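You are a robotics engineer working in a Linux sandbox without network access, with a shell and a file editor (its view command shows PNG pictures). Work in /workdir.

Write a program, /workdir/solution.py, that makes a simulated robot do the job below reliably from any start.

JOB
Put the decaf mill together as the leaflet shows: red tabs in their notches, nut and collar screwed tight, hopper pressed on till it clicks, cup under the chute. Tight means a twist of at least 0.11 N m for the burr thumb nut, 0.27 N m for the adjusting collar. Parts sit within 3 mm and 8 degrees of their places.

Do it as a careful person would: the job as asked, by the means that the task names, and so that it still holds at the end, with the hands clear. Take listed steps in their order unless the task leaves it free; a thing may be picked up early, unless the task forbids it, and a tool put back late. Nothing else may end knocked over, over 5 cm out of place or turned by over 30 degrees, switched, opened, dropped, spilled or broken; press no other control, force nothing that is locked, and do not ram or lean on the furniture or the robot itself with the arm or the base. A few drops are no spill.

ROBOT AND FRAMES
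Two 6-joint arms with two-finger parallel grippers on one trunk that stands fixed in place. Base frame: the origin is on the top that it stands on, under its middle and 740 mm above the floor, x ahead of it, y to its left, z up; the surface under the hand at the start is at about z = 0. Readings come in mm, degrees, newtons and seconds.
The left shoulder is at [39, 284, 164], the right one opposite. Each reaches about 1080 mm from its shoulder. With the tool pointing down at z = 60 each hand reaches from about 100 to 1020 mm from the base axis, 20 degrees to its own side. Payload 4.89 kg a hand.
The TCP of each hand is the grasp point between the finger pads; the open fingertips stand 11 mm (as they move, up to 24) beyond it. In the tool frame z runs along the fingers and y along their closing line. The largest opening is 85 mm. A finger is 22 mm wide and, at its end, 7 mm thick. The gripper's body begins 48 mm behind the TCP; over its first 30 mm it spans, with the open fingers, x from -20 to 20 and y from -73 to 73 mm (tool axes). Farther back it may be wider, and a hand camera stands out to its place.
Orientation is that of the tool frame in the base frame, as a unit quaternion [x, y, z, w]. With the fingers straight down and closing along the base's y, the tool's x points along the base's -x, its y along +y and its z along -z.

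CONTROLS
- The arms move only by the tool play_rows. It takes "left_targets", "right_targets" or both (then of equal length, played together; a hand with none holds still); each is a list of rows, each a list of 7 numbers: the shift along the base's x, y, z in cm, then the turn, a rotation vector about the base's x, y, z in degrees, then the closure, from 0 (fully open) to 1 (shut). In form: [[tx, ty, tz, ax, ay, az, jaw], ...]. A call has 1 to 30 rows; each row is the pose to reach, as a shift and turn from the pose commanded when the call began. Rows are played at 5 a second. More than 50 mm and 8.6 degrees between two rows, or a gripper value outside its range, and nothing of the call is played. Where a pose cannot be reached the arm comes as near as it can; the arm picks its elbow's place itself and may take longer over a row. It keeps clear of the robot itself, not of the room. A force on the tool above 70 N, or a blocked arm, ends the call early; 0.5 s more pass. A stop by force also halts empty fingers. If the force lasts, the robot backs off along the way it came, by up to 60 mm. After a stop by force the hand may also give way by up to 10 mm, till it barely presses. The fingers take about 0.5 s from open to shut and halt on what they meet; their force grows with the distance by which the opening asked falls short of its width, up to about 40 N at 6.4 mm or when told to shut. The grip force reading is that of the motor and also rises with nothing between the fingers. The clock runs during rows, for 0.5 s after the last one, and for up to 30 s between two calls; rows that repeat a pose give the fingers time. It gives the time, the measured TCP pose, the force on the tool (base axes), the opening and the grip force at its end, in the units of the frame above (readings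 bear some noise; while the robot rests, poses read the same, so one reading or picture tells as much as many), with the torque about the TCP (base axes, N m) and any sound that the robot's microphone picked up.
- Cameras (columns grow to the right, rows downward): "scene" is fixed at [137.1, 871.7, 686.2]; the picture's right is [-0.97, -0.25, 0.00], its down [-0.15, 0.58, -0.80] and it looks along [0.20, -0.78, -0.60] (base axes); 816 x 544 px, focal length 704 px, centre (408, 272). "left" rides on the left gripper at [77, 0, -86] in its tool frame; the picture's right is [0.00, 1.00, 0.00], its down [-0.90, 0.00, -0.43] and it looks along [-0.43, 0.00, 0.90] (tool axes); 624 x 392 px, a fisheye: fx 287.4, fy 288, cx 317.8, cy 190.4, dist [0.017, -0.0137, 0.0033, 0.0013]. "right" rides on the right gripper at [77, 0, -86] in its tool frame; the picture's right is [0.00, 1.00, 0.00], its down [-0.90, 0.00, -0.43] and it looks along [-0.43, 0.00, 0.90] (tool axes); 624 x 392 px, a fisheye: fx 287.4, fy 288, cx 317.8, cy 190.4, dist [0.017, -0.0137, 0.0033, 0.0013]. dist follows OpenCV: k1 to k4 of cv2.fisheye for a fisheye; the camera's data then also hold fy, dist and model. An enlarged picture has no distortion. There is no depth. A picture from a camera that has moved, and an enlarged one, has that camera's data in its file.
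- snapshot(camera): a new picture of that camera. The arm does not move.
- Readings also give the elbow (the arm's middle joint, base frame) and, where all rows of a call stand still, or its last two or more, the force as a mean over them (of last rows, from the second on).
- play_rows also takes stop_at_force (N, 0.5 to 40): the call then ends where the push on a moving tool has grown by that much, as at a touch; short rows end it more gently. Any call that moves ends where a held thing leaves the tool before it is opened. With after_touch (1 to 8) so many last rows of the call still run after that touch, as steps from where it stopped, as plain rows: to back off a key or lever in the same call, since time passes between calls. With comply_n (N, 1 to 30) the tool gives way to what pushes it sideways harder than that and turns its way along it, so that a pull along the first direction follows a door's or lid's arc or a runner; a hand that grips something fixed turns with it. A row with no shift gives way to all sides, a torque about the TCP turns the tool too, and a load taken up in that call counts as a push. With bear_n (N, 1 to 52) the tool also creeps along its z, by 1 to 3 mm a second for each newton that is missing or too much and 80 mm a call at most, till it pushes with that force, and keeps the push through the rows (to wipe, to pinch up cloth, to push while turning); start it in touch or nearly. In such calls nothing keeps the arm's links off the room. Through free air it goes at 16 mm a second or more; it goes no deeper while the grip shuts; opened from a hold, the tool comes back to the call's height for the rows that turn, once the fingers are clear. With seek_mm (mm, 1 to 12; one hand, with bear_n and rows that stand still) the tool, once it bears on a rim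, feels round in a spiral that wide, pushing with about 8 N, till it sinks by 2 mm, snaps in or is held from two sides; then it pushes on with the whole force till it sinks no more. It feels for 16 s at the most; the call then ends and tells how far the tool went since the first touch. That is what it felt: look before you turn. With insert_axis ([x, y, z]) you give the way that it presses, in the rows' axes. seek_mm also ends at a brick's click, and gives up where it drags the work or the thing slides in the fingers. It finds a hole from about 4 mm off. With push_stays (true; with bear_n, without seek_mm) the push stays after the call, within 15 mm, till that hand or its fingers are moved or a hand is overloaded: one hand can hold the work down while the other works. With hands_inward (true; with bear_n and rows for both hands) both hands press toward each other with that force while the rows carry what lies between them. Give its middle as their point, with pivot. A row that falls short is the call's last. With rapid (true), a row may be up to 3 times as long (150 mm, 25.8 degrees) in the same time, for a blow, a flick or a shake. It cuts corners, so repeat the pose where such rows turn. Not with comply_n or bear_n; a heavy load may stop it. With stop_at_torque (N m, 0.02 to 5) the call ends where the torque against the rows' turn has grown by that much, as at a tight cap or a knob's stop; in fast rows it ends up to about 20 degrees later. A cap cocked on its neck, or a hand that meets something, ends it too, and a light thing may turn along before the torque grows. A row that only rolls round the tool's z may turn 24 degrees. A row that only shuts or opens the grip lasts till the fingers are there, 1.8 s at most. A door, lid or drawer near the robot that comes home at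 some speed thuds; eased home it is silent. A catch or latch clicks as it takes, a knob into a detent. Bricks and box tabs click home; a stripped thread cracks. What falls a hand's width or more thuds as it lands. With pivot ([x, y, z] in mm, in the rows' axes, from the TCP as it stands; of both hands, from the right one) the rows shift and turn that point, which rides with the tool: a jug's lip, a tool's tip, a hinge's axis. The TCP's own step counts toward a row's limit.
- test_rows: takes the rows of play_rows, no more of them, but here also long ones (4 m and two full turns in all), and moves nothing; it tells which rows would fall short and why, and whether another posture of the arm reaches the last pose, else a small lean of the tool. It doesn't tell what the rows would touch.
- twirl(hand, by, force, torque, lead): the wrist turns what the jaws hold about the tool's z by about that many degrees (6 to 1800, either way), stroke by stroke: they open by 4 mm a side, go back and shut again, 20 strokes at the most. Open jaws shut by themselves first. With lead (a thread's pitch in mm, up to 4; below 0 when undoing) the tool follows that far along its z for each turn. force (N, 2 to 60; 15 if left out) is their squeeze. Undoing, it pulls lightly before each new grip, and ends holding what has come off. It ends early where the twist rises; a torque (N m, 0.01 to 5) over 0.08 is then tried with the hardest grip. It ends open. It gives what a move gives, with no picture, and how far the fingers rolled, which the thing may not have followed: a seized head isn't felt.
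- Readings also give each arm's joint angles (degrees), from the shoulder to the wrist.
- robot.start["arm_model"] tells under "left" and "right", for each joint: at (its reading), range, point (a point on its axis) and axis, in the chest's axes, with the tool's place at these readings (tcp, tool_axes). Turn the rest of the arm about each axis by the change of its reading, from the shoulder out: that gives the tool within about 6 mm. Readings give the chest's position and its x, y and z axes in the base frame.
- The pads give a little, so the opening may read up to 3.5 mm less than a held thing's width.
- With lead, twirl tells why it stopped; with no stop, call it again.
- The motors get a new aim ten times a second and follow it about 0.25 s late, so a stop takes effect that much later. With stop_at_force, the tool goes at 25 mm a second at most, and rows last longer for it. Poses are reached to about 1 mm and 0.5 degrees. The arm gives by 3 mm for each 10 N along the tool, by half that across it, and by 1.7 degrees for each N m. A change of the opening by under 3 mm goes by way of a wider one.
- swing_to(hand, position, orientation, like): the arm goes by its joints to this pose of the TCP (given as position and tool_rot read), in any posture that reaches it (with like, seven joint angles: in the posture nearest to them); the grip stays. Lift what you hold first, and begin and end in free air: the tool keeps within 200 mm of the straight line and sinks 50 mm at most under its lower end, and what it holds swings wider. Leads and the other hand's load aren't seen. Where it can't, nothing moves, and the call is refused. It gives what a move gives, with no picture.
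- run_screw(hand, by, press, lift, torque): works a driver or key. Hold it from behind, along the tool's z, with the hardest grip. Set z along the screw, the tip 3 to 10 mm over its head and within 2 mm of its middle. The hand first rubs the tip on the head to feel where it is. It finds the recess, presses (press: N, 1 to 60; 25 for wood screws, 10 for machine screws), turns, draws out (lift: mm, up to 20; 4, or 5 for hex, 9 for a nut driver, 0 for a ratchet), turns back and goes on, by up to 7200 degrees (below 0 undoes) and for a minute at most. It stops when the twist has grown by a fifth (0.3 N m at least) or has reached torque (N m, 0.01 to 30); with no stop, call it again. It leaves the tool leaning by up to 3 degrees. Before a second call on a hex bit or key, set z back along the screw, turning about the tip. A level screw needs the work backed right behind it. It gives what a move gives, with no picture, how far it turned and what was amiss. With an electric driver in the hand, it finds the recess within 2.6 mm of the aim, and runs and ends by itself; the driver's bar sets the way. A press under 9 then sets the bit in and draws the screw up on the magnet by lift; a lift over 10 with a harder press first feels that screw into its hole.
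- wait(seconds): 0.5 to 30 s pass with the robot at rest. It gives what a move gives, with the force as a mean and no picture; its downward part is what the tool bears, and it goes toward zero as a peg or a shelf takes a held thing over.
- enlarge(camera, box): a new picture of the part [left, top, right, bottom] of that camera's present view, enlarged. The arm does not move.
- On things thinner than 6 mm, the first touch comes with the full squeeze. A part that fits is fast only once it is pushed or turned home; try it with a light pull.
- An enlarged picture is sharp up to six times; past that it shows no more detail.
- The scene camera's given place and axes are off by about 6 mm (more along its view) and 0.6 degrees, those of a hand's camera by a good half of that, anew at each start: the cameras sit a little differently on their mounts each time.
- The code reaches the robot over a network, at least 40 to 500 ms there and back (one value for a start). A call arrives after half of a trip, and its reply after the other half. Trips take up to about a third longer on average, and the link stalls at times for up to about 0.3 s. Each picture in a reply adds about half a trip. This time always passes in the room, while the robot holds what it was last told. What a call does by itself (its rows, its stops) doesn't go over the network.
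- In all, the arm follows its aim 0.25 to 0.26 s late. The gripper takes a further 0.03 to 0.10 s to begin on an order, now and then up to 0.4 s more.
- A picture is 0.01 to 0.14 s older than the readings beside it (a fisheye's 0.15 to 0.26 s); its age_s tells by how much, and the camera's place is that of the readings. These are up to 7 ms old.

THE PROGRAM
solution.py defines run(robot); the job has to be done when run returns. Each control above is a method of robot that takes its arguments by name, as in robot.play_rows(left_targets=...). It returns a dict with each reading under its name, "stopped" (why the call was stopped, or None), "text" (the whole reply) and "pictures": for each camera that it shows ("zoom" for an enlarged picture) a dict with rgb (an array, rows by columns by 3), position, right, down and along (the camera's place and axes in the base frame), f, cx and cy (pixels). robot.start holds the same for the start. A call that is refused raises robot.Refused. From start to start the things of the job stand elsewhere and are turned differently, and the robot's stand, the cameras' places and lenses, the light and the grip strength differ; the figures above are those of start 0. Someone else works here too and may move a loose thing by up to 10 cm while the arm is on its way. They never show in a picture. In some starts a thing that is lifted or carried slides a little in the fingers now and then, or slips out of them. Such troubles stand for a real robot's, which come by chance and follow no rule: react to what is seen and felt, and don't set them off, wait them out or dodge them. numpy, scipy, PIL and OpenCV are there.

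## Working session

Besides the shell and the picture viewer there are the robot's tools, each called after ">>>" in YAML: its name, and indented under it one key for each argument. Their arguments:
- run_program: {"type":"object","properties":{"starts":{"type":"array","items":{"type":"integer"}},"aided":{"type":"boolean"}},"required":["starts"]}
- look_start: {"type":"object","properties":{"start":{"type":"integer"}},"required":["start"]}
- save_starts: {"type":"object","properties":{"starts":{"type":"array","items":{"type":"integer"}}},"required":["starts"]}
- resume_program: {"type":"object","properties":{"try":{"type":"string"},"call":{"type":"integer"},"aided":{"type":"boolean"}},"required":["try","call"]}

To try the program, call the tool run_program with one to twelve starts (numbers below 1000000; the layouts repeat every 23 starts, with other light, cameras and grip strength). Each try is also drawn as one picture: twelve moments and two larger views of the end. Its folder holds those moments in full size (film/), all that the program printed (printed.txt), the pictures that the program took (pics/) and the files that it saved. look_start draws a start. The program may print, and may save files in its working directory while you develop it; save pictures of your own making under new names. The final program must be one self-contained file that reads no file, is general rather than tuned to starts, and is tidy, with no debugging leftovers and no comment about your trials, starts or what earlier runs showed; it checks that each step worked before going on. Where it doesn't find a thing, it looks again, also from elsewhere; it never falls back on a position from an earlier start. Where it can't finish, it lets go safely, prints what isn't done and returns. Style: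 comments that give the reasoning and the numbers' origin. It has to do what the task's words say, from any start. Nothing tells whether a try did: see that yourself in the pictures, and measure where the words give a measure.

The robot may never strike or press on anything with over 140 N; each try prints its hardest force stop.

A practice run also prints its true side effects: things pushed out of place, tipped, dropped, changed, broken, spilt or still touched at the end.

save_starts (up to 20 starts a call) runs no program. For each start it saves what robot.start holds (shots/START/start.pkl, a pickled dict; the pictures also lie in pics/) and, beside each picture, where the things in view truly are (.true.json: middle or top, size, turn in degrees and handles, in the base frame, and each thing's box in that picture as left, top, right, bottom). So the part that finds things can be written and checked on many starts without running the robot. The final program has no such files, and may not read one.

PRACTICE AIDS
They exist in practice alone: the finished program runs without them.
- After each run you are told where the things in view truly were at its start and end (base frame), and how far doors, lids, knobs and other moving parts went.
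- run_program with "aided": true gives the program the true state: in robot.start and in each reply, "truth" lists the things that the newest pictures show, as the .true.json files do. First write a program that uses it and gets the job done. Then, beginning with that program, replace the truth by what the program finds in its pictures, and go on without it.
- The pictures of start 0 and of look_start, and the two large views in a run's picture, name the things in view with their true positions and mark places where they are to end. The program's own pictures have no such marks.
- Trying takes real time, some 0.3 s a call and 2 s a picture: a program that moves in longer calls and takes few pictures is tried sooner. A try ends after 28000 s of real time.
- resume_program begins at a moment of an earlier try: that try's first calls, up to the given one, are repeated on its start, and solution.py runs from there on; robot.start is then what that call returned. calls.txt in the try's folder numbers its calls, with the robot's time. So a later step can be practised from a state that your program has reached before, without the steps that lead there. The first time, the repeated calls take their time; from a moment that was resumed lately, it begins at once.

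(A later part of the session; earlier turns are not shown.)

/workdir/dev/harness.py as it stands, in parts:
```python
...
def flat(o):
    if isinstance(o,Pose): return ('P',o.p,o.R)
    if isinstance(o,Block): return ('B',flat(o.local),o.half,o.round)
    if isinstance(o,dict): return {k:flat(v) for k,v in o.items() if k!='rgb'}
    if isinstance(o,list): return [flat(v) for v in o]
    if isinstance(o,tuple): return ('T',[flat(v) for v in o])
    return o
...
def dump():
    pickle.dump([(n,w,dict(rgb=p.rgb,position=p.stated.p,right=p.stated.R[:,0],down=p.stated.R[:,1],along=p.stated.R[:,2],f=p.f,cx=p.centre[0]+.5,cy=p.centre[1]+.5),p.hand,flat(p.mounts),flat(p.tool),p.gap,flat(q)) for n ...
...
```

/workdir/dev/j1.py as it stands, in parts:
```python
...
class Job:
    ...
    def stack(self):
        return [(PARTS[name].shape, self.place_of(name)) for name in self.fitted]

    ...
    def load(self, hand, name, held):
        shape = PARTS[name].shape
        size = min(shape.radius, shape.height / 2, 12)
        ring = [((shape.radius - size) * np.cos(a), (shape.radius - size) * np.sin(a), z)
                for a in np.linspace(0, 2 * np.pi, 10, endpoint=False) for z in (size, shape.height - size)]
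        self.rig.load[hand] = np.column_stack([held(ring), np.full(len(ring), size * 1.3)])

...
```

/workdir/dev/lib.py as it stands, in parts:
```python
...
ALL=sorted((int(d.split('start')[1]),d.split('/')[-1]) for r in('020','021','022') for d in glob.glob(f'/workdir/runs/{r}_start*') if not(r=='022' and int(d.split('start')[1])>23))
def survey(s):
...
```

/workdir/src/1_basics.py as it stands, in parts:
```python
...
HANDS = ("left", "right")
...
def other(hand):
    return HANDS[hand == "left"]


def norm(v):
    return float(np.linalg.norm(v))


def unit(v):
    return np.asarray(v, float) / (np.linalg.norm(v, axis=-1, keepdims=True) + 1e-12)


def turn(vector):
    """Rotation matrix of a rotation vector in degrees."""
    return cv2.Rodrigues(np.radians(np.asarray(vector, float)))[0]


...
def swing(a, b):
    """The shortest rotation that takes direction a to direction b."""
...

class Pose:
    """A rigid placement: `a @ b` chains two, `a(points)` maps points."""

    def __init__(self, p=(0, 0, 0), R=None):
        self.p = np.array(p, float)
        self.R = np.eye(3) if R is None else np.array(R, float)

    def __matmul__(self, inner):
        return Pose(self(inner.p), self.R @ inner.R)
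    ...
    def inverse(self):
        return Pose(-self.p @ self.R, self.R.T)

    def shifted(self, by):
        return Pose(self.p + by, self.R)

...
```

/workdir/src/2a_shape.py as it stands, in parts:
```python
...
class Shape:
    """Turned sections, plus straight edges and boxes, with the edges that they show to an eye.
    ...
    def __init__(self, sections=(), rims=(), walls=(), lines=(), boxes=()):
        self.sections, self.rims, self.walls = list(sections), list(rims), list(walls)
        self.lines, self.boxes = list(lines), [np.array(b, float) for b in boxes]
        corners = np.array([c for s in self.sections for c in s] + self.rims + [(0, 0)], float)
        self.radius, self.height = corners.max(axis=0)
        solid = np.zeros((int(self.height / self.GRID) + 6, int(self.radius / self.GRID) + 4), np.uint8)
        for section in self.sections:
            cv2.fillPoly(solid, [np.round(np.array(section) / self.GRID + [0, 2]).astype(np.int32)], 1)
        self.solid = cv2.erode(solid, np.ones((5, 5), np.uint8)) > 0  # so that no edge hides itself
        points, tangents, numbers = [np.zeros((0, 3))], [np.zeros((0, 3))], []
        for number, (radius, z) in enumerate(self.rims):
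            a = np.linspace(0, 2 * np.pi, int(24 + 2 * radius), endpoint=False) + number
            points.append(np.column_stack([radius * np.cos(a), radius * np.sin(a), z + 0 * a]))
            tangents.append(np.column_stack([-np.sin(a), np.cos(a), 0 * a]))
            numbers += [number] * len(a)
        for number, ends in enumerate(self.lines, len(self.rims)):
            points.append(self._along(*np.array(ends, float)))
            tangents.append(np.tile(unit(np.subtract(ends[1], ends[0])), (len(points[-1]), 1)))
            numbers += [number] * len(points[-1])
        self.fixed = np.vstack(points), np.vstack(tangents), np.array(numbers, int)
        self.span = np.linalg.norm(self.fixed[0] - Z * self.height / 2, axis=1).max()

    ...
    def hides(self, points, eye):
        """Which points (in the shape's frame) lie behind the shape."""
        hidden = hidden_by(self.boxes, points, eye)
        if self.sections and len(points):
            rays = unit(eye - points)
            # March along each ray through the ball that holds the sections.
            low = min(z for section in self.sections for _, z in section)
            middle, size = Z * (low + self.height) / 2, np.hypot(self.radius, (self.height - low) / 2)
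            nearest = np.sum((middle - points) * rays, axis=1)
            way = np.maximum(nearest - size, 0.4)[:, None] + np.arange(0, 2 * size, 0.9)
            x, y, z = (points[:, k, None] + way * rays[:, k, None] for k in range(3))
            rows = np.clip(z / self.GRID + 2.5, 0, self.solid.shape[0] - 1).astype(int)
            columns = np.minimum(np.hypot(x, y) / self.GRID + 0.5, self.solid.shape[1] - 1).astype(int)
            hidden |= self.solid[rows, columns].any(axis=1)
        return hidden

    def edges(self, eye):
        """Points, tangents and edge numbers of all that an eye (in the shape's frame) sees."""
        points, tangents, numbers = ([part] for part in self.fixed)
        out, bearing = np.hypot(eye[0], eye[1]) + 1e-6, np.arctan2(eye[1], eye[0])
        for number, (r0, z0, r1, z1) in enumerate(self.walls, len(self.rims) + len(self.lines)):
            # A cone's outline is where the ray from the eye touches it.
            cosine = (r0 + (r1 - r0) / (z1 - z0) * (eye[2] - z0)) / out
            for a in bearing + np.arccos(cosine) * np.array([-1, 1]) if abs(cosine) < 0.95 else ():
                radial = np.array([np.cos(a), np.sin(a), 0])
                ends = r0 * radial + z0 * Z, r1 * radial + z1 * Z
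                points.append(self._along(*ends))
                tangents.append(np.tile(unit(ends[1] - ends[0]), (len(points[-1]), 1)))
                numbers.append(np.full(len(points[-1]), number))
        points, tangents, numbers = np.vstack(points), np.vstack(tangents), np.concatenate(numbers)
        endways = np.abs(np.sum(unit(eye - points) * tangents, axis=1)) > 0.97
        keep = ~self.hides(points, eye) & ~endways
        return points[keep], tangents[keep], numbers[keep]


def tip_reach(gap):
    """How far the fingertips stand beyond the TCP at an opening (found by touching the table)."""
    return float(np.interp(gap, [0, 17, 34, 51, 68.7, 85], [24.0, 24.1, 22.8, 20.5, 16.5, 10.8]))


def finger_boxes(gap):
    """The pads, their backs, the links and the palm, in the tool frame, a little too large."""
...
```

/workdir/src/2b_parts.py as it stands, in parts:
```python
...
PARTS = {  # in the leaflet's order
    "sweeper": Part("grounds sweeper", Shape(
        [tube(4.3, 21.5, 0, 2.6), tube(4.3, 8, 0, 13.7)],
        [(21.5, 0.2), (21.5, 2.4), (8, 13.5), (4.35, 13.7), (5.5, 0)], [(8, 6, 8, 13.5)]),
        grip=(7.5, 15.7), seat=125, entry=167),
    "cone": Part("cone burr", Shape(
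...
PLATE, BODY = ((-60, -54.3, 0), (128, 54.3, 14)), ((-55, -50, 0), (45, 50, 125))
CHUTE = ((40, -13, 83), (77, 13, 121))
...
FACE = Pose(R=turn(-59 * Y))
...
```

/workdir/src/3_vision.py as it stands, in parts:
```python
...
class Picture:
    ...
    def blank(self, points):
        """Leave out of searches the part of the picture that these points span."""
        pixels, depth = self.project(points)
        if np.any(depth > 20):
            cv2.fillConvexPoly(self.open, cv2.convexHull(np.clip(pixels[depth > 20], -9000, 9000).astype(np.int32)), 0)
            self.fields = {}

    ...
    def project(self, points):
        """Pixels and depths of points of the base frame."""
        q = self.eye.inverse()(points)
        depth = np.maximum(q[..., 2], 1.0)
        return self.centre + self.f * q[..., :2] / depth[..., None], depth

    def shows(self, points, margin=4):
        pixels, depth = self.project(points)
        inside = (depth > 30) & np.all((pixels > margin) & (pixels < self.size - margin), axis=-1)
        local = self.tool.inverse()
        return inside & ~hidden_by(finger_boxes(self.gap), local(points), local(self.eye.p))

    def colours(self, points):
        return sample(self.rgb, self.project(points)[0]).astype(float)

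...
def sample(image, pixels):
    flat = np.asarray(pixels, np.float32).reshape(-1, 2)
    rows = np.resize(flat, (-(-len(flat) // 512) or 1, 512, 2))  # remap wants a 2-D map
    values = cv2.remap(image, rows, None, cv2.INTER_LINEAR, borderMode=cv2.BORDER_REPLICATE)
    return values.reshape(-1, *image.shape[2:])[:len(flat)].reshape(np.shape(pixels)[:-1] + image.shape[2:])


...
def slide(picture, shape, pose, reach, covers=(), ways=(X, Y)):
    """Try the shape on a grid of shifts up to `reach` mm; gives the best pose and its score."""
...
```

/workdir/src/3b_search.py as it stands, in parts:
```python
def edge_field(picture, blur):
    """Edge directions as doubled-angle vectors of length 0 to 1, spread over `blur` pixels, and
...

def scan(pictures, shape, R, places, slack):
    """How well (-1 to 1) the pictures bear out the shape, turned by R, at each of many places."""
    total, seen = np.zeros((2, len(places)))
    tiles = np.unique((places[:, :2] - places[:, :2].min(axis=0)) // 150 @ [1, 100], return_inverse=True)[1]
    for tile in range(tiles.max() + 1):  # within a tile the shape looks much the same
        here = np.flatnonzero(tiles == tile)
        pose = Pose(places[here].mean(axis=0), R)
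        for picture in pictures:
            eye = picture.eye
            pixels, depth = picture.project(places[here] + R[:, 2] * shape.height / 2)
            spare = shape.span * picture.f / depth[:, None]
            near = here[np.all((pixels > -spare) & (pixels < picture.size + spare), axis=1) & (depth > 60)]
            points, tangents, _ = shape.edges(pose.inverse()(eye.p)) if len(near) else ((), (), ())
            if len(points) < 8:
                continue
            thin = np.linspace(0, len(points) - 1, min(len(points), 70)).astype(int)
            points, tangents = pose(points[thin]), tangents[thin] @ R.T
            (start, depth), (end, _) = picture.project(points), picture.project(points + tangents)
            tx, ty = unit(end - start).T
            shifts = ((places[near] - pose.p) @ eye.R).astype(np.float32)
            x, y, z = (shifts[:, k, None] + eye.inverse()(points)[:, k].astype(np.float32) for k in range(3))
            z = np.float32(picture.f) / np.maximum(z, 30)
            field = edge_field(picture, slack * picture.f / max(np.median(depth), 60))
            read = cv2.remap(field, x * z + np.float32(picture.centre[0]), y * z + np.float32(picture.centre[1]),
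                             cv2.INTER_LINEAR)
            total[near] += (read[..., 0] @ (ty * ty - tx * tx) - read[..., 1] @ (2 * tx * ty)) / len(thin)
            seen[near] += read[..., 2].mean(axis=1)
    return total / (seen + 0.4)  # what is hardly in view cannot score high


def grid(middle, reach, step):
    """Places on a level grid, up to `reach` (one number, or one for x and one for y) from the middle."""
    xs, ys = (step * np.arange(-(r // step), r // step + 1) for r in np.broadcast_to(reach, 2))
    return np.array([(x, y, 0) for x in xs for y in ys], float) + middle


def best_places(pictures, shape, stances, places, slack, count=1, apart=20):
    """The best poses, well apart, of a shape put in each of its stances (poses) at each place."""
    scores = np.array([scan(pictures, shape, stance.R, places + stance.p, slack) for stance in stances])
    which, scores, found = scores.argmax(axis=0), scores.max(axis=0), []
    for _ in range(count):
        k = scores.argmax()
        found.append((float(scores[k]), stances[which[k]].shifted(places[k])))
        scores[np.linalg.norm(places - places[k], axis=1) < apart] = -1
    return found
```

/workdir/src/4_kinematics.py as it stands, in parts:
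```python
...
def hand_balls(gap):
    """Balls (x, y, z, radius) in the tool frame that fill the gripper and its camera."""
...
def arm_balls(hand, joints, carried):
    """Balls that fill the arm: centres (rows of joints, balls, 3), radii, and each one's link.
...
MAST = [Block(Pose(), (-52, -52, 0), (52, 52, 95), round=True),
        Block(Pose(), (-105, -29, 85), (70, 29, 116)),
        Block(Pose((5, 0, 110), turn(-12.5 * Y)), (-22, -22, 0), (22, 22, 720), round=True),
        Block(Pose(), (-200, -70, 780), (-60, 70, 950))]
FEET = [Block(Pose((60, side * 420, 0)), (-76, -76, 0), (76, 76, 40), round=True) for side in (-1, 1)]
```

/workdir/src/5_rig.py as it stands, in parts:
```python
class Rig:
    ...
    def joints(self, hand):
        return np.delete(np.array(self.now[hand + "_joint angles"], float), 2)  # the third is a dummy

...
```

```bash
cd /workdir && python3 - <<'EOF'
s=open('/workdir/src/2a_shape.py').read()
s=s.replace('''    def edges(self, eye):
        """Points, tangents and edge numbers of all that an eye (in the shape's frame) sees."""''','''    def edges(self, eye, most=9999):
        """Points, tangents and edge numbers of all that an eye (in the shape's frame) sees."""''')
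s=s.replace('''        points, tangents, numbers = np.vstack(points), np.vstack(tangents), np.concatenate(numbers)
        endways''','''        total = sum(map(len, numbers))
        some = np.linspace(0, total - 1, min(total, most)).astype(int)
        points, tangents, numbers = np.vstack(points)[some], np.vstack(tangents)[some], np.concatenate(numbers)[some]
        endways''')
s=s.replace("np.arange(0, 2 * size, 0.9)","np.arange(0, 2 * size, 0.9 if len(points) > 90 else 1.6)") if False else s
open('/workdir/src/2a_shape.py','w').write(s)
s=open('/workdir/src/3b_search.py').read()
a=s.index('def scan'); b=s.index('def grid')
s=s[:a]+'''def scan(pictures, shape, R, places, slack):
    """How well (-1 to 1) the pictures bear out the shape, turned by R, at each of many places."""
    total, seen = np.zeros((2, len(places)))
    tiles = (places[:, :2] - places[:, :2].min(axis=0)) // 170 @ [1, 100]
    for picture in pictures:
        eye = picture.eye
        pixels, depths = picture.project(places + R[:, 2] * shape.height / 2)
        spare = 0.7 * shape.span * picture.f / depths[:, None]
        in_view = np.all((pixels > -spare) & (pixels < picture.size + spare), axis=1) & (depths > 60)
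        for tile in np.unique(tiles[in_view]):  # within a tile the shape looks much the same
            here = np.flatnonzero(in_view & (tiles == tile))
            pose = eye.inverse() @ Pose(places[here].mean(axis=0), R)  # in the camera's frame
            points, tangents, _ = shape.edges(pose.inverse().p, 72)
            if len(points) < 8:
                continue
            points, tangents = pose(points), tangents @ pose.R.T
            tx, ty = unit(tangents[:, :2] * points[:, 2:] - points[:, :2] * tangents[:, 2:]).T
            shifts = (eye.inverse()(places[here]) - pose.p).astype(np.float32)
            x, y, z = (shifts[:, k, None] + points[:, k].astype(np.float32) for k in range(3))
            scale, centre = np.float32(picture.f) / np.maximum(z, 30), picture.centre.astype(np.float32)
            field = edge_field(picture, slack * picture.f / np.median(depths[in_view]))
            read = cv2.remap(field, x * scale + centre[0], y * scale + centre[1], cv2.INTER_LINEAR)
            weights = np.zeros((len(points), 3, 2), np.float32)
            weights[:, 0, 0], weights[:, 1, 0], weights[:, 2, 1] = ty * ty - tx * tx, -2 * tx * ty, 1
            sums = read.reshape(len(here), -1) @ weights.reshape(-1, 2) / len(points)
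            total[here] += sums[:, 0]
            seen[here] += sums[:, 1]
    return total / (seen + 0.4)  # what is hardly in view cannot score high


'''+s[b:]
open('/workdir/src/3b_search.py','w').write(s)
EOF
cat > dev/d3.py <<'EOF'
exec(open('/workdir/dev/lib.py').read())
def corners(pose,low,high): return pose(list(itertools.product(*zip(low,high))))
BALL=np.array([v for v in itertools.product((-1,0,1),repeat=3) if any(v)],float); BALL=unit(BALL)
def mask(P,T):
    m=T['mill']; mill=Pose([*m['centre'][:2],0],turn((m['yaw']-90)*Z))@Pose([-34,0,0])
    L=T['leaflet']; Lp=Pose([*L['centre'][:2],0],turn((L['yaw']+90)*Z))@Pose([-99,0,0])
    for p in P:
        for b in (PLATE,BODY,CHUTE,((-28,-28,125),(28,28,145))): p.blank(corners(mill,*b))
        p.blank(corners(Lp@FACE,(0,-210,0),(305,210,0)))
        for b in MAST[:3]+FEET: p.blank(corners(b.local.inverse(),-b.half*[.85,.85,1],b.half*[.85,.85,1]))
        for b in finger_boxes(p.gap): p.blank(corners(p.tool,*b))
        for h in HANDS:
            c,r,l=arm_balls(h,np.array(p.joints[h]),hand_balls(85))
            for ci,ri,li in zip(c[0],r,l):
                if li<3 or h!=p.hand: p.blank(ci+ri*BALL)
if __name__=='__main__' and len(sys.argv)>1:
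  out={}
  for s,_ in ALL[int(sys.argv[1])::2]:
    P,T=survey(s); t=time.time(); mask(P,T); G=grid((290,0,0),(330,480),4); print(s,end=' ')
    for n,part in PARTS.items():
        c=best_places(P,part.shape,[Pose(5*Z)],G,2.5,8)
        d=[norm(p.p[:2]-T[n]['centre'][:2]) for _,p in c]; k=next((i for i in range(8) if d[i]<14),None)
        print(n[:4],'--' if k is None else f'{k}:{c[k][0]:.2f}/{c[k==0][0]:.2f}',end=' ')
        out[s,n]=flat(c)
    print(round(time.time()-t,1),flush=True)
  pickle.dump(out,open(f'/tmp/cand{sys.argv[1]}.pkl','wb'))
EOF
export OMP_NUM_THREADS=1 OPENBLAS_NUM_THREADS=1; python3 dev/d3.py 0 > /tmp/a & python3 dev/d3.py 1 > /tmp/b; wait; cat /tmp/a /tmp/b
```

```text
0 swee 2:0.44/0.59 cone 2:0.40/0.43 nut 0:0.56/0.44 ring 0:0.61/0.59 coll 3:0.55/0.75 seal 0:0.81/0.61 hopp 2:0.41/0.46 lid 0:0.63/0.49 cup 0:0.72/0.52 4.0
2 swee 5:0.46/0.56 cone 0:0.62/0.54 nut 0:0.66/0.57 ring 0:0.69/0.66 coll 0:0.76/0.70 seal 0:0.78/0.73 hopp 0:0.62/0.48 lid 0:0.78/0.50 cup 0:0.73/0.56 4.5
4 swee 3:0.39/0.53 cone 3:0.35/0.38 nut 0:0.54/0.43 ring 1:0.60/0.64 coll 0:0.73/0.68 seal 0:0.73/0.70 hopp 1:0.48/0.53 lid 0:0.66/0.53 cup 1:0.53/0.58 4.9
6 swee 3:0.45/0.56 cone 0:0.52/0.46 nut 0:0.63/0.43 ring 0:0.65/0.60 coll 0:0.73/0.66 seal 0:0.78/0.72 hopp 0:0.62/0.46 lid 0:0.64/0.52 cup 0:0.70/0.54 4.2
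8 swee 4:0.42/0.52 cone 0:0.51/0.44 nut 0:0.59/0.48 ring 1:0.64/0.65 coll 0:0.74/0.70 seal 0:0.72/0.72 hopp 1:0.50/0.51 lid 0:0.68/0.52 cup 0:0.68/0.56 4.9
10 swee 4:0.40/0.50 cone -- nut 0:0.59/0.44 ring 0:0.62/0.58 coll 1:0.70/0.70 seal 0:0.74/0.68 hopp 0:0.60/0.47 lid 0:0.69/0.49 cup 0:0.59/0.52 4.7
12 swee 5:0.40/0.54 cone 1:0.47/0.52 nut 0:0.60/0.58 ring 0:0.68/0.65 coll 2:0.64/0.75 seal 0:0.75/0.66 hopp 1:0.41/0.44 lid 0:0.58/0.48 cup 0:0.66/0.45 4.5
14 swee 7:0.38/0.57 cone 1:0.46/0.46 nut 3:0.35/0.53 ring 0:0.64/0.62 coll 1:0.68/0.79 seal 0:0.84/0.68 hopp 0:0.62/0.44 lid 0:0.72/0.56 cup 0:0.70/0.52 4.3
16 swee 2:0.49/0.53 cone 0:0.52/0.44 nut 1:0.58/0.60 ring 0:0.71/0.57 coll 1:0.64/0.70 seal 0:0.76/0.64 hopp 0:0.63/0.41 lid 0:0.76/0.48 cup 0:0.62/0.48 4.1
18 swee 3:0.45/0.55 cone 0:0.59/0.48 nut 0:0.66/0.54 ring 1:0.58/0.64 coll 0:0.74/0.71 seal 0:0.78/0.73 hopp 0:0.69/0.50 lid 0:0.68/0.55 cup 0:0.60/0.59 4.5
20 swee 0:0.52/0.51 cone 0:0.56/0.41 nut 1:0.50/0.55 ring 0:0.63/0.59 coll 0:0.73/0.68 seal 0:0.76/0.71 hopp 0:0.67/0.44 lid 0:0.64/0.51 cup 0:0.69/0.53 4.5
22 swee 3:0.43/0.51 cone 2:0.35/0.40 nut 1:0.40/0.40 ring 0:0.56/0.55 coll 1:0.66/0.71 seal 0:0.72/0.65 hopp 0:0.61/0.40 lid 0:0.71/0.47 cup 0:0.59/0.53 4.2
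33 swee 1:0.47/0.52 cone 2:0.37/0.53 nut 0:0.71/0.45 ring 0:0.68/0.59 coll 1:0.67/0.73 seal 0:0.78/0.69 hopp 0:0.68/0.50 lid 0:0.68/0.47 cup 0:0.64/0.51 4.2
40 swee 0:0.54/0.53 cone 4:0.31/0.49 nut 0:0.58/0.48 ring 2:0.55/0.57 coll 1:0.67/0.73 seal 0:0.79/0.65 hopp 5:0.32/0.43 lid 0:0.71/0.49 cup 0:0.61/0.46 4.2
1 swee 1:0.51/0.58 cone 0:0.55/0.41 nut 0:0.61/0.56 ring 0:0.67/0.61 coll 1:0.68/0.69 seal 0:0.74/0.66 hopp 0:0.52/0.43 lid 0:0.70/0.50 cup 0:0.74/0.51 4.3
3 swee 0:0.54/0.52 cone 1:0.34/0.37 nut -- ring 0:0.64/0.60 coll 0:0.76/0.70 seal 1:0.69/0.76 hopp 1:0.46/0.48 lid 0:0.59/0.54 cup 0:0.58/0.55 4.2
5 swee 4:0.44/0.53 cone 6:0.32/0.50 nut 0:0.71/0.53 ring 0:0.70/0.54 coll 1:0.70/0.71 seal 0:0.77/0.66 hopp 0:0.49/0.43 lid 0:0.74/0.51 cup 0:0.64/0.50 4.5
7 swee 1:0.46/0.47 cone 4:0.30/0.36 nut 5:0.36/0.45 ring 0:0.63/0.55 coll 2:0.59/0.70 seal 0:0.74/0.68 hopp 0:0.52/0.41 lid 0:0.65/0.49 cup 0:0.56/0.53 5.0
9 swee 5:0.40/0.53 cone 0:0.58/0.47 nut 1:0.56/0.56 ring 0:0.61/0.57 coll 1:0.72/0.72 seal 0:0.77/0.70 hopp 0:0.53/0.42 lid 0:0.69/0.49 cup 0:0.50/0.47 4.6
11 swee 0:0.59/0.58 cone 0:0.68/0.47 nut 0:0.67/0.53 ring 0:0.74/0.58 coll 0:0.73/0.70 seal 0:0.76/0.74 hopp 0:0.57/0.45 lid 0:0.68/0.50 cup 0:0.69/0.58 5.2
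13 swee 6:0.39/0.51 cone 0:0.40/0.38 nut 0:0.55/0.44 ring 0:0.65/0.64 coll 0:0.75/0.69 seal 0:0.75/0.71 hopp 1:0.43/0.47 lid 0:0.65/0.55 cup 0:0.52/0.51 4.7
15 swee 0:0.59/0.51 cone 2:0.43/0.48 nut 0:0.65/0.63 ring 0:0.69/0.56 coll 0:0.72/0.71 seal 0:0.77/0.67 hopp 0:0.65/0.40 lid 0:0.68/0.47 cup 0:0.50/0.49 4.5
17 swee 1:0.44/0.56 cone 2:0.37/0.53 nut 0:0.66/0.43 ring 1:0.55/0.60 coll 1:0.70/0.75 seal 0:0.78/0.67 hopp 5:0.34/0.42 lid 0:0.64/0.49 cup 0:0.60/0.50 3.9
19 swee 2:0.56/0.61 cone 0:0.48/0.45 nut -- ring 0:0.73/0.65 coll 1:0.65/0.79 seal 0:0.87/0.66 hopp 0:0.60/0.52 lid 0:0.65/0.47 cup 0:0.66/0.60 4.4
21 swee 1:0.55/0.56 cone 0:0.45/0.44 nut 0:0.52/0.44 ring 1:0.62/0.62 coll 1:0.72/0.80 seal 0:0.84/0.72 hopp 0:0.59/0.46 lid 0:0.70/0.46 cup 1:0.57/0.58 4.9
29 swee 1:0.50/0.55 cone 4:0.37/0.41 nut 1:0.44/0.48 ring 0:0.65/0.64 coll 0:0.74/0.70 seal 0:0.79/0.71 hopp 0:0.63/0.48 lid 0:0.61/0.51 cup 0:0.69/0.55 4.4
35 swee 2:0.49/0.56 cone 0:0.53/0.42 nut 1:0.49/0.51 ring 0:0.65/0.57 coll 1:0.67/0.75 seal 0:0.77/0.67 hopp 1:0.41/0.46 lid 0:0.60/0.49 cup 0:0.74/0.44 4.3
```

```bash
cd /workdir && cat > dev/d4.py <<'EOF'
exec(open('/workdir/dev/d3.py').read().split("if __name__")[0])
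SKIN=dict(sweeper=(14,1.5),cone=(9,7),nut=(4,9),ring=(20,20),collar=(27,16),seal=(24.6,5),hopper=(31,27),lid=(25,7),cup=(26,30))
def tone(rgb):
    l=np.log(np.asarray(rgb,float)+25); return np.stack([l.mean(-1),l[...,0]-l[...,2],l[...,1]-(l[...,0]+l[...,2])/2],-1)
res={n:[] for n in list(PARTS)+['board','table']}
for s,_ in ALL:
    P,T=survey(s); mask(P,T); W={}
    for h in HANDS:
        G=grid((300,0,0),(200,480),12); C=[]
        for p in P:
            if p.hand==h:
                ok=p.shows(G)&(sample(p.open,p.project(G)[0])>.9); C.append(tone(p.colours(G[ok])))
        C=np.vstack(C); W[h]=np.median(C[C[:,1]>np.median(C[:,1])],0); res['table'].append(W[h])
        res['board'].append(np.median(C[C[:,1]<np.percentile(C[:,1],20)],0)-W[h])
    for n,part in PARTS.items():
        if T[n].get('tilt',0)>90: continue
        pose=Pose(np.array(T[n]['centre'])-Z*part.shape.height/2); a=np.linspace(0,6.28,16,endpoint=False); r,z=SKIN[n]
        for p in P:
            if not p.shows(pose.p[None],30)[0] or sample(p.open,p.project(pose.p[None])[0])[0]<.9: continue
            q=slide(p,part.shape,pose,7)[0]; pts=q(np.c_[r*np.cos(a),r*np.sin(a),z+0*a])
            res[n].append(np.median(tone(p.colours(pts)),0)-W[p.hand])
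for n,v in res.items(): print(n,len(v),*[np.percentile(np.array(v)[:,k],[2,16,50,84,98]) for k in range(3)])
EOF
python3 dev/d4.py
```

```text
sweeper 58 [-0.26 -0.08  0.05  0.13  0.17] [-0.15 -0.14 -0.13 -0.12 -0.1 ] [-0.02 -0.01 -0.01 -0.01 -0.01]
cone 75 [-0.8  -0.72 -0.6  -0.4  -0.21] [-0.25 -0.22 -0.19 -0.14 -0.08] [-0.04 -0.04 -0.04 -0.03 -0.03]
nut 57 [-0.52 -0.37 -0.17 -0.07  0.05] [0.47 0.53 0.59 0.63 0.68] [0.16 0.18 0.19 0.2  0.2 ]
ring 65 [-1.22 -1.07 -0.96 -0.87 -0.68] [-0.24 -0.21 -0.16 -0.08 -0.04] [-0.04 -0.03 -0.03 -0.02 -0.02]
collar 68 [-0.44 -0.35 -0.17  0.2   0.39] [-0.24 -0.2  -0.13 -0.1  -0.07] [-0.03 -0.03 -0.02 -0.02 -0.01]
seal 64 [-0.85 -0.61 -0.5  -0.37 -0.29] [0.7  0.74 0.86 0.94 0.98] [-0.12 -0.1  -0.09 -0.07 -0.05]
hopper 72 [-0.69 -0.63 -0.57 -0.51 -0.44] [0.02 0.04 0.09 0.15 0.19] [-0.03 -0.03 -0.02 -0.01 -0.01]
lid 68 [-1.2  -1.14 -0.97 -0.62 -0.48] [-0.23 -0.21 -0.19 -0.17 -0.15] [-0.04 -0.04 -0.04 -0.03 -0.03]
cup 86 [-0.62 -0.54 -0.45 -0.36 -0.24] [-0.23 -0.19 -0.12 -0.02  0.02] [-0.02 -0.02 -0.02 -0.01 -0.  ]
board 54 [-0.18 -0.16 -0.13 -0.07 -0.02] [-0.28 -0.28 -0.26 -0.24 -0.23] [-0.03 -0.02 -0.02 -0.02 -0.02]
table 54 [5.02 5.08 5.16 5.28 5.35] [0.14 0.21 0.26 0.31 0.37] [0.01 0.01 0.03 0.04 0.05]
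```

```bash
cd /workdir && python3 - <<'EOF'
import pickle,numpy as np
for s in range(23):
    d=pickle.load(open(f'shots/{s}/start.pkl','rb')); print(s,d['left_position'],d['right_position'],end=' | ' if s%2==0 else '\n')
EOF
cat > src/2b_parts.py <<'EOF'

def tube(inner, outer, z0, z1):
    return [(inner, z0), (outer, z0), (outer, z1), (inner, z1)]


class Part:
    """shape:  as it stands on the table, the way up that it is fitted
    skin:   a circle (radius, z) within it, where its colour is read
    colour: its lightness and warmth against the table's (see `tone`), and their spreads
    grip:   height of the fingertips above its foot, and the opening that it then reads
    entry:  height of its foot above the table where it meets the close fit that guides it
    seat:   height of its foot above the table once it is on the mill"""

    def __init__(self, title, shape, skin, colour, grip, entry, seat):
        self.title, self.shape, self.entry, self.seat = title, shape, entry, seat
        self.skin = circle(*skin, count=10)
        self.tone, self.tone_spread = np.reshape(colour, (2, 2))
        self.tips, self.width = grip
        self.middle = Z * shape.height / 2


PARTS = {  # in the leaflet's order
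    "sweeper": Part("grounds sweeper", Shape(
        [tube(4.3, 21.5, 0, 2.6), tube(4.3, 8, 0, 13.7)],
        [(21.5, 0.2), (21.5, 2.4), (8, 13.5), (4.35, 13.7), (5.5, 0)], [(8, 6, 8, 13.5)]),
        skin=(14, 1.5), colour=(0, -0.13, 0.25, 0.06), grip=(7.5, 15.7), entry=167, seat=125),
    "cone": Part("cone burr", Shape(
        [[(4.3, 0), (15, 0), (14, 9.5), (8.7, 18), (4.3, 18)]],
        [(15.1, 0.3), (8.7, 18), (4.35, 18), (4.35, 0)], [(15.1, 0, 14, 9.5), (14, 9.5, 8.7, 18)]),
        skin=(9, 7), colour=(-0.6, -0.18, 0.3, 0.09), grip=(3, 28), entry=167, seat=139),
    "nut": Part("burr thumb nut", Shape(
        [[(4.2, 0), (9.4, 0), (9.4, 11), (8, 13.2), (4, 14.4), (0, 14.6), (0, 11), (4.2, 11)]],
        [(9.4, 0.1), (9.1, 10.9), (7.9, 13.2), (4.3, 0), (4, 14.4)], [(9.4, 0, 9.4, 11)]),
        skin=(5, 7), colour=(-0.25, 0.55, 0.4, 0.15), grip=(3.5, 18.4), entry=167, seat=157),
    "ring": Part("ring burr", Shape(
        [tube(17, 22.4, 0, 35.6), tube(17, 27.4, 5.6, 10.7)],
        [(22.3, 35.2), (16.9, 35.6), (27.4, 10.6), (27.4, 5.8), (22.3, 0.4), (16.9, 0)], [(22.4, 11, 22.4, 35)]),
        skin=(20, 20), colour=(-0.96, -0.15, 0.3, 0.1), grip=(18, 43.6), entry=136, seat=131),
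    "collar": Part("adjusting collar", Shape(
        [tube(28.3, 29.9, 0, 17.6), tube(23, 29.9, 13.7, 17.6)],
        [(29.9, 17.4), (23, 17.5), (29.9, 0.3), (23, 13.7), (28.3, 0)], [(29.9, 0, 29.9, 17.4)]),
        skin=(27, 16), colour=(-0.05, -0.15, 0.45, 0.09), grip=(6, 59.4), entry=153, seat=129),
    "seal": Part("hopper seal", Shape(
        [tube(22.3, 26.9, 0, 8.6)],
        [(26.9, 8), (26.9, 0.5), (22.3, 8.5), (22.5, 0.6)], [(26.9, 0.5, 26.9, 8)]),
        skin=(24.6, 5), colour=(-0.5, 0.82, 0.35, 0.22), grip=(2.5, 53.5), entry=167, seat=147),
    "hopper": Part("small hopper", Shape(  # clear plastic: it hides nothing
        [], [(38.4, 72), (36.4, 71.8), (24.6, 0), (22.8, 0.2), (36.5, 38), (22.8, 13.7)],
        [(38.4, 38, 38.4, 72), (24.6, 14, 38.4, 38), (24.6, 0, 24.6, 14)]),
        skin=(31, 27), colour=(-0.55, 0.1, 0.2, 0.1), grip=(50, 79), entry=167, seat=156),
    "lid": Part("small hopper lid", Shape(
        [tube(0, 36, 0, 7), tube(0, 41, 6.7, 9.2), tube(0, 11, 7, 26.5)],
        [(41, 9.1), (41, 6.8), (11, 25.6), (36, 0.5)], [(11, 9.5, 11, 25.6)]),
        skin=(25, 7), colour=(-0.9, -0.19, 0.35, 0.07), grip=(13, 22.4), entry=228, seat=221),
    "cup": Part("grounds cup", Shape(
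        [tube(25.6, 27, 0, 55), tube(0, 27, 0, 1.6)],
        [(26.8, 55), (25.8, 55), (27, 1.5), (25.2, 1.8)], [(27, 1.5, 27, 55)]),
        skin=(26, 30), colour=(-0.42, -0.11, 0.28, 0.12), grip=(30, 53.2), entry=19, seat=14),
}
TAB = (27.5, 3.5, 17)  # the ring's two red tabs, on its y axis: radius, height, width in degrees

# The mill's frame: origin on the table under the shaft, x toward the chute, notches on the y axis.
PLATE, BODY = ((-60, -54.3, 0), (128, 54.3, 14)), ((-55, -50, 0), (45, 50, 125))
CHUTE = ((40, -13, 83), (77, 13, 121))
HOLDER = 80.5  # from the shaft to the middle of the cup's place


def mill_shape(fitted=(), outline=False):
    """The burr seat and shaft with the parts now on them; with `outline` also plate and chute."""
    sections = [tube(23, 28, 124.8, 136.1), [(0, 125), (4, 125), (4, 165.8), (2.8, 167), (0, 167)]]
    rims, walls = [(23, 136.1), (27.95, 136.1), (2.85, 167), (28, 124.8)], [(4, 135, 4, 155)]
    lines = [((x, s * 23.2, 136.1), (x, s * 27.2, 136.1)) for x in (-5, 5) for s in (-1, 1)]
    for part in (PARTS[name] for name in fitted if name != "cup"):
        sections += [np.add(section, (0, part.seat)) for section in part.shape.sections]
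        rims += [(radius, z + part.seat) for radius, z in part.shape.rims]
        walls += [np.add(wall, (0, part.seat, 0, part.seat)) for wall in part.shape.walls]
    if outline:
        lines += [((x, -48, 1), (x, 48, 1)) for x in (-60, 128)] + [((75.5, -12, 98), (75.5, 12, 98))]
        lines += [((x, s * 54.3, 1), (x + 58, s * 54.3, 1)) for x in (-54, 5, 64) for s in (-1, 1)]
        lines += [((46, s * 12.7, 119), (75.5, s * 12.7, 98)) for s in (-1, 1)]
    return Shape(sections, rims, walls, lines, [np.add(box, [[1, 1, 1], [-1, -1, -1]]) for box in (PLATE, BODY)])


# The boards that most parts lie on, and the leaflet: an easel whose face, with its printed grid,
# leans back at 59 degrees from the middle of its lower edge.
BOARD_BOX = ((-125, -105, 0), (125, 105, 8))
BOARD = Shape(lines=[((s * 125, -100, 7), (s * 125, 100, 7)) for s in (-1, 1)]
              + [((-120, s * 105, 7), (120, s * 105, 7)) for s in (-1, 1)])
FACE, FACE_BOX = Pose(R=turn(-59 * Y)), ((0, -212, -165), (308, 212, 3))
LEAFLET = Shape(lines=[FACE([(up, -202, 0), (up, 202, 0)]) for up in (0, 8, 95, 183, 271)]
                + [FACE([(8, y, 0), (271, y, 0)]) for y in (-210, -202, -101, 0, 101, 202, 210)])

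EOF
python3 - <<'EOF'
s=open('/workdir/src/1_basics.py').read()
s=s.replace('''class Pose:''','''def circle(radius, z, count, start=0.0):
    a = np.linspace(0, 2 * np.pi, count, endpoint=False) + start
    return np.column_stack([radius * np.cos(a), radius * np.sin(a), np.full(count, z)])


class Pose:''')
open('/workdir/src/1_basics.py','w').write(s)
s=open('/workdir/src/2a_shape.py').read()
s=s.replace('''            a = np.linspace(0, 2 * np.pi, int(24 + 2 * radius), endpoint=False) + number
            points.append(np.column_stack([radius * np.cos(a), radius * np.sin(a), z + 0 * a]))
            tangents.append(np.column_stack([-np.sin(a), np.cos(a), 0 * a]))
            numbers += [number] * len(a)
''','''            points.append(circle(radius, z, int(24 + 2 * radius), start=number))
            tangents.append(np.cross(Z, points[-1]) / radius)
            numbers += [number] * len(points[-1])
''')
s=s.replace('''        points, tangents, numbers = [np.zeros((0, 3))], [np.zeros((0, 3))], []
''','''        points, tangents, numbers = [], [], []
''')
s=s.replace('''        self.fixed = np.vstack(points), np.vstack(tangents), np.array(numbers, int)
''','''        self.fixed = np.vstack(points), np.vstack(tangents), np.array(numbers, int)
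''')
s=s.replace('''def tip_reach(gap):''','''    def resting(self, axis):
        """Its pose when it lies on z = 0 with its axis this way and its middle over the origin."""
        radii, heights = np.transpose(self.rims)
        lowest = np.min(heights * axis[2] - radii * np.hypot(axis[0], axis[1]))
        return Pose([*(-axis[:2] * self.height / 2), -lowest], swing(Z, axis))


def tip_reach(gap):''').replace("numbers[keep]\n\n\n    def resting","numbers[keep]\n\n    def resting")
open('/workdir/src/2a_shape.py','w').write(s)
s=open('/workdir/src/3b_search.py').read()
a=s.index('def best_places')
s=s[:a]+'''def directions(tilts, apart):
    """Unit vectors at these angles from the vertical, some `apart` degrees from each other."""
    return [axis for tilt in np.radians(tilts)
            for axis in circle(np.sin(tilt), np.cos(tilt), max(round(360 * np.sin(tilt) / apart), 1))]


def spun(yaws):
    return [Pose(R=turn(yaw * Z)) for yaw in yaws]


def best_places(pictures, shape, stances, places, slack, count=1, apart=20, bonus=None):
    """Scores and poses of the best matches of a shape, put in each stance (a pose) at each place.

    They are `apart` in mm, a right angle between the axes counting as 40 mm; `bonus` adds to a score."""
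    scores, poses = [], []
    for stance in stances:
        edges = scan(pictures, shape, stance.R, places + stance.p, slack)
        top = np.argsort(-edges)[:len(places) // 30 + 5]
        scores.append(edges[top] + (bonus(stance.R, places[top] + stance.p) if bonus else 0))
        poses += [(stance, place) for place in places[top]]
    scores, found = np.concatenate(scores), []
    marks = np.array([(*place[:2], *(28 * stance.axis)) for stance, place in poses])
    while len(found) < count and scores.max() > -1:
        k = scores.argmax()
        found.append((float(scores[k]), poses[k][0].shifted(poses[k][1])))
        scores[np.linalg.norm(marks - marks[k], axis=1) < apart] = -1
    return found


def tone(rgb):
    """Lightness and warmth (red against blue), as logarithms: a camera's cast only shifts them."""
    logs = np.log(np.asarray(rgb, np.float32) + 25)
    return np.stack([logs.mean(axis=-1), logs[..., 0] - logs[..., 2]], axis=-1)

'''
open('/workdir/src/3b_search.py','w').write(s)
EOF
```

```text
0 [601.3, 199.0, 309.1] [561.9, -230.7, 336.3] | 1 [525.1, 197.7, 344.6] [513.0, -227.7, 337.7]
2 [471.8, 54.5, 401.4] [493.8, -266.1, 304.1] | 3 [534.2, 171.3, 319.3] [547.9, -276.3, 342.3]
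4 [478.2, 293.6, 399.6] [524.2, -199.6, 346.9] | 5 [539.1, 331.9, 299.7] [469.0, -72.1, 398.1]
6 [564.4, 342.7, 338.3] [542.0, -144.9, 299.2] | 7 [494.6, 264.6, 397.9] [542.3, -144.9, 363.3]
8 [505.7, 317.5, 351.6] [535.5, -167.1, 376.6] | 9 [650.3, 341.1, 322.7] [459.4, -120.8, 383.6]
10 [456.6, 129.9, 393.5] [520.2, -210.3, 304.4] | 11 [552.7, 323.3, 371.6] [530.6, -182.1, 336.0]
12 [550.3, 402.9, 346.7] [538.1, -158.7, 368.5] | 13 [489.4, 274.5, 337.9] [541.3, -147.5, 326.2]
14 [519.2, 212.1, 328.2] [542.2, -144.2, 298.6] | 15 [584.0, 462.7, 399.9] [546.5, -126.8, 328.1]
16 [504.8, 245.0, 324.4] [535.6, -283.5, 388.6] | 17 [553.8, 296.8, 343.0] [526.3, -194.1, 383.5]
18 [591.8, 342.7, 361.8] [549.4, -112.5, 332.3] | 19 [560.1, 273.3, 310.8] [532.7, -176.2, 355.7]
20 [578.2, 452.9, 377.4] [555.8, -73.8, 380.8] | 21 [527.4, 191.2, 400.3] [669.5, -352.0, 303.9]
22 [489.2, 274.7, 341.5] [464.3, -99.2, 355.8] | 
```

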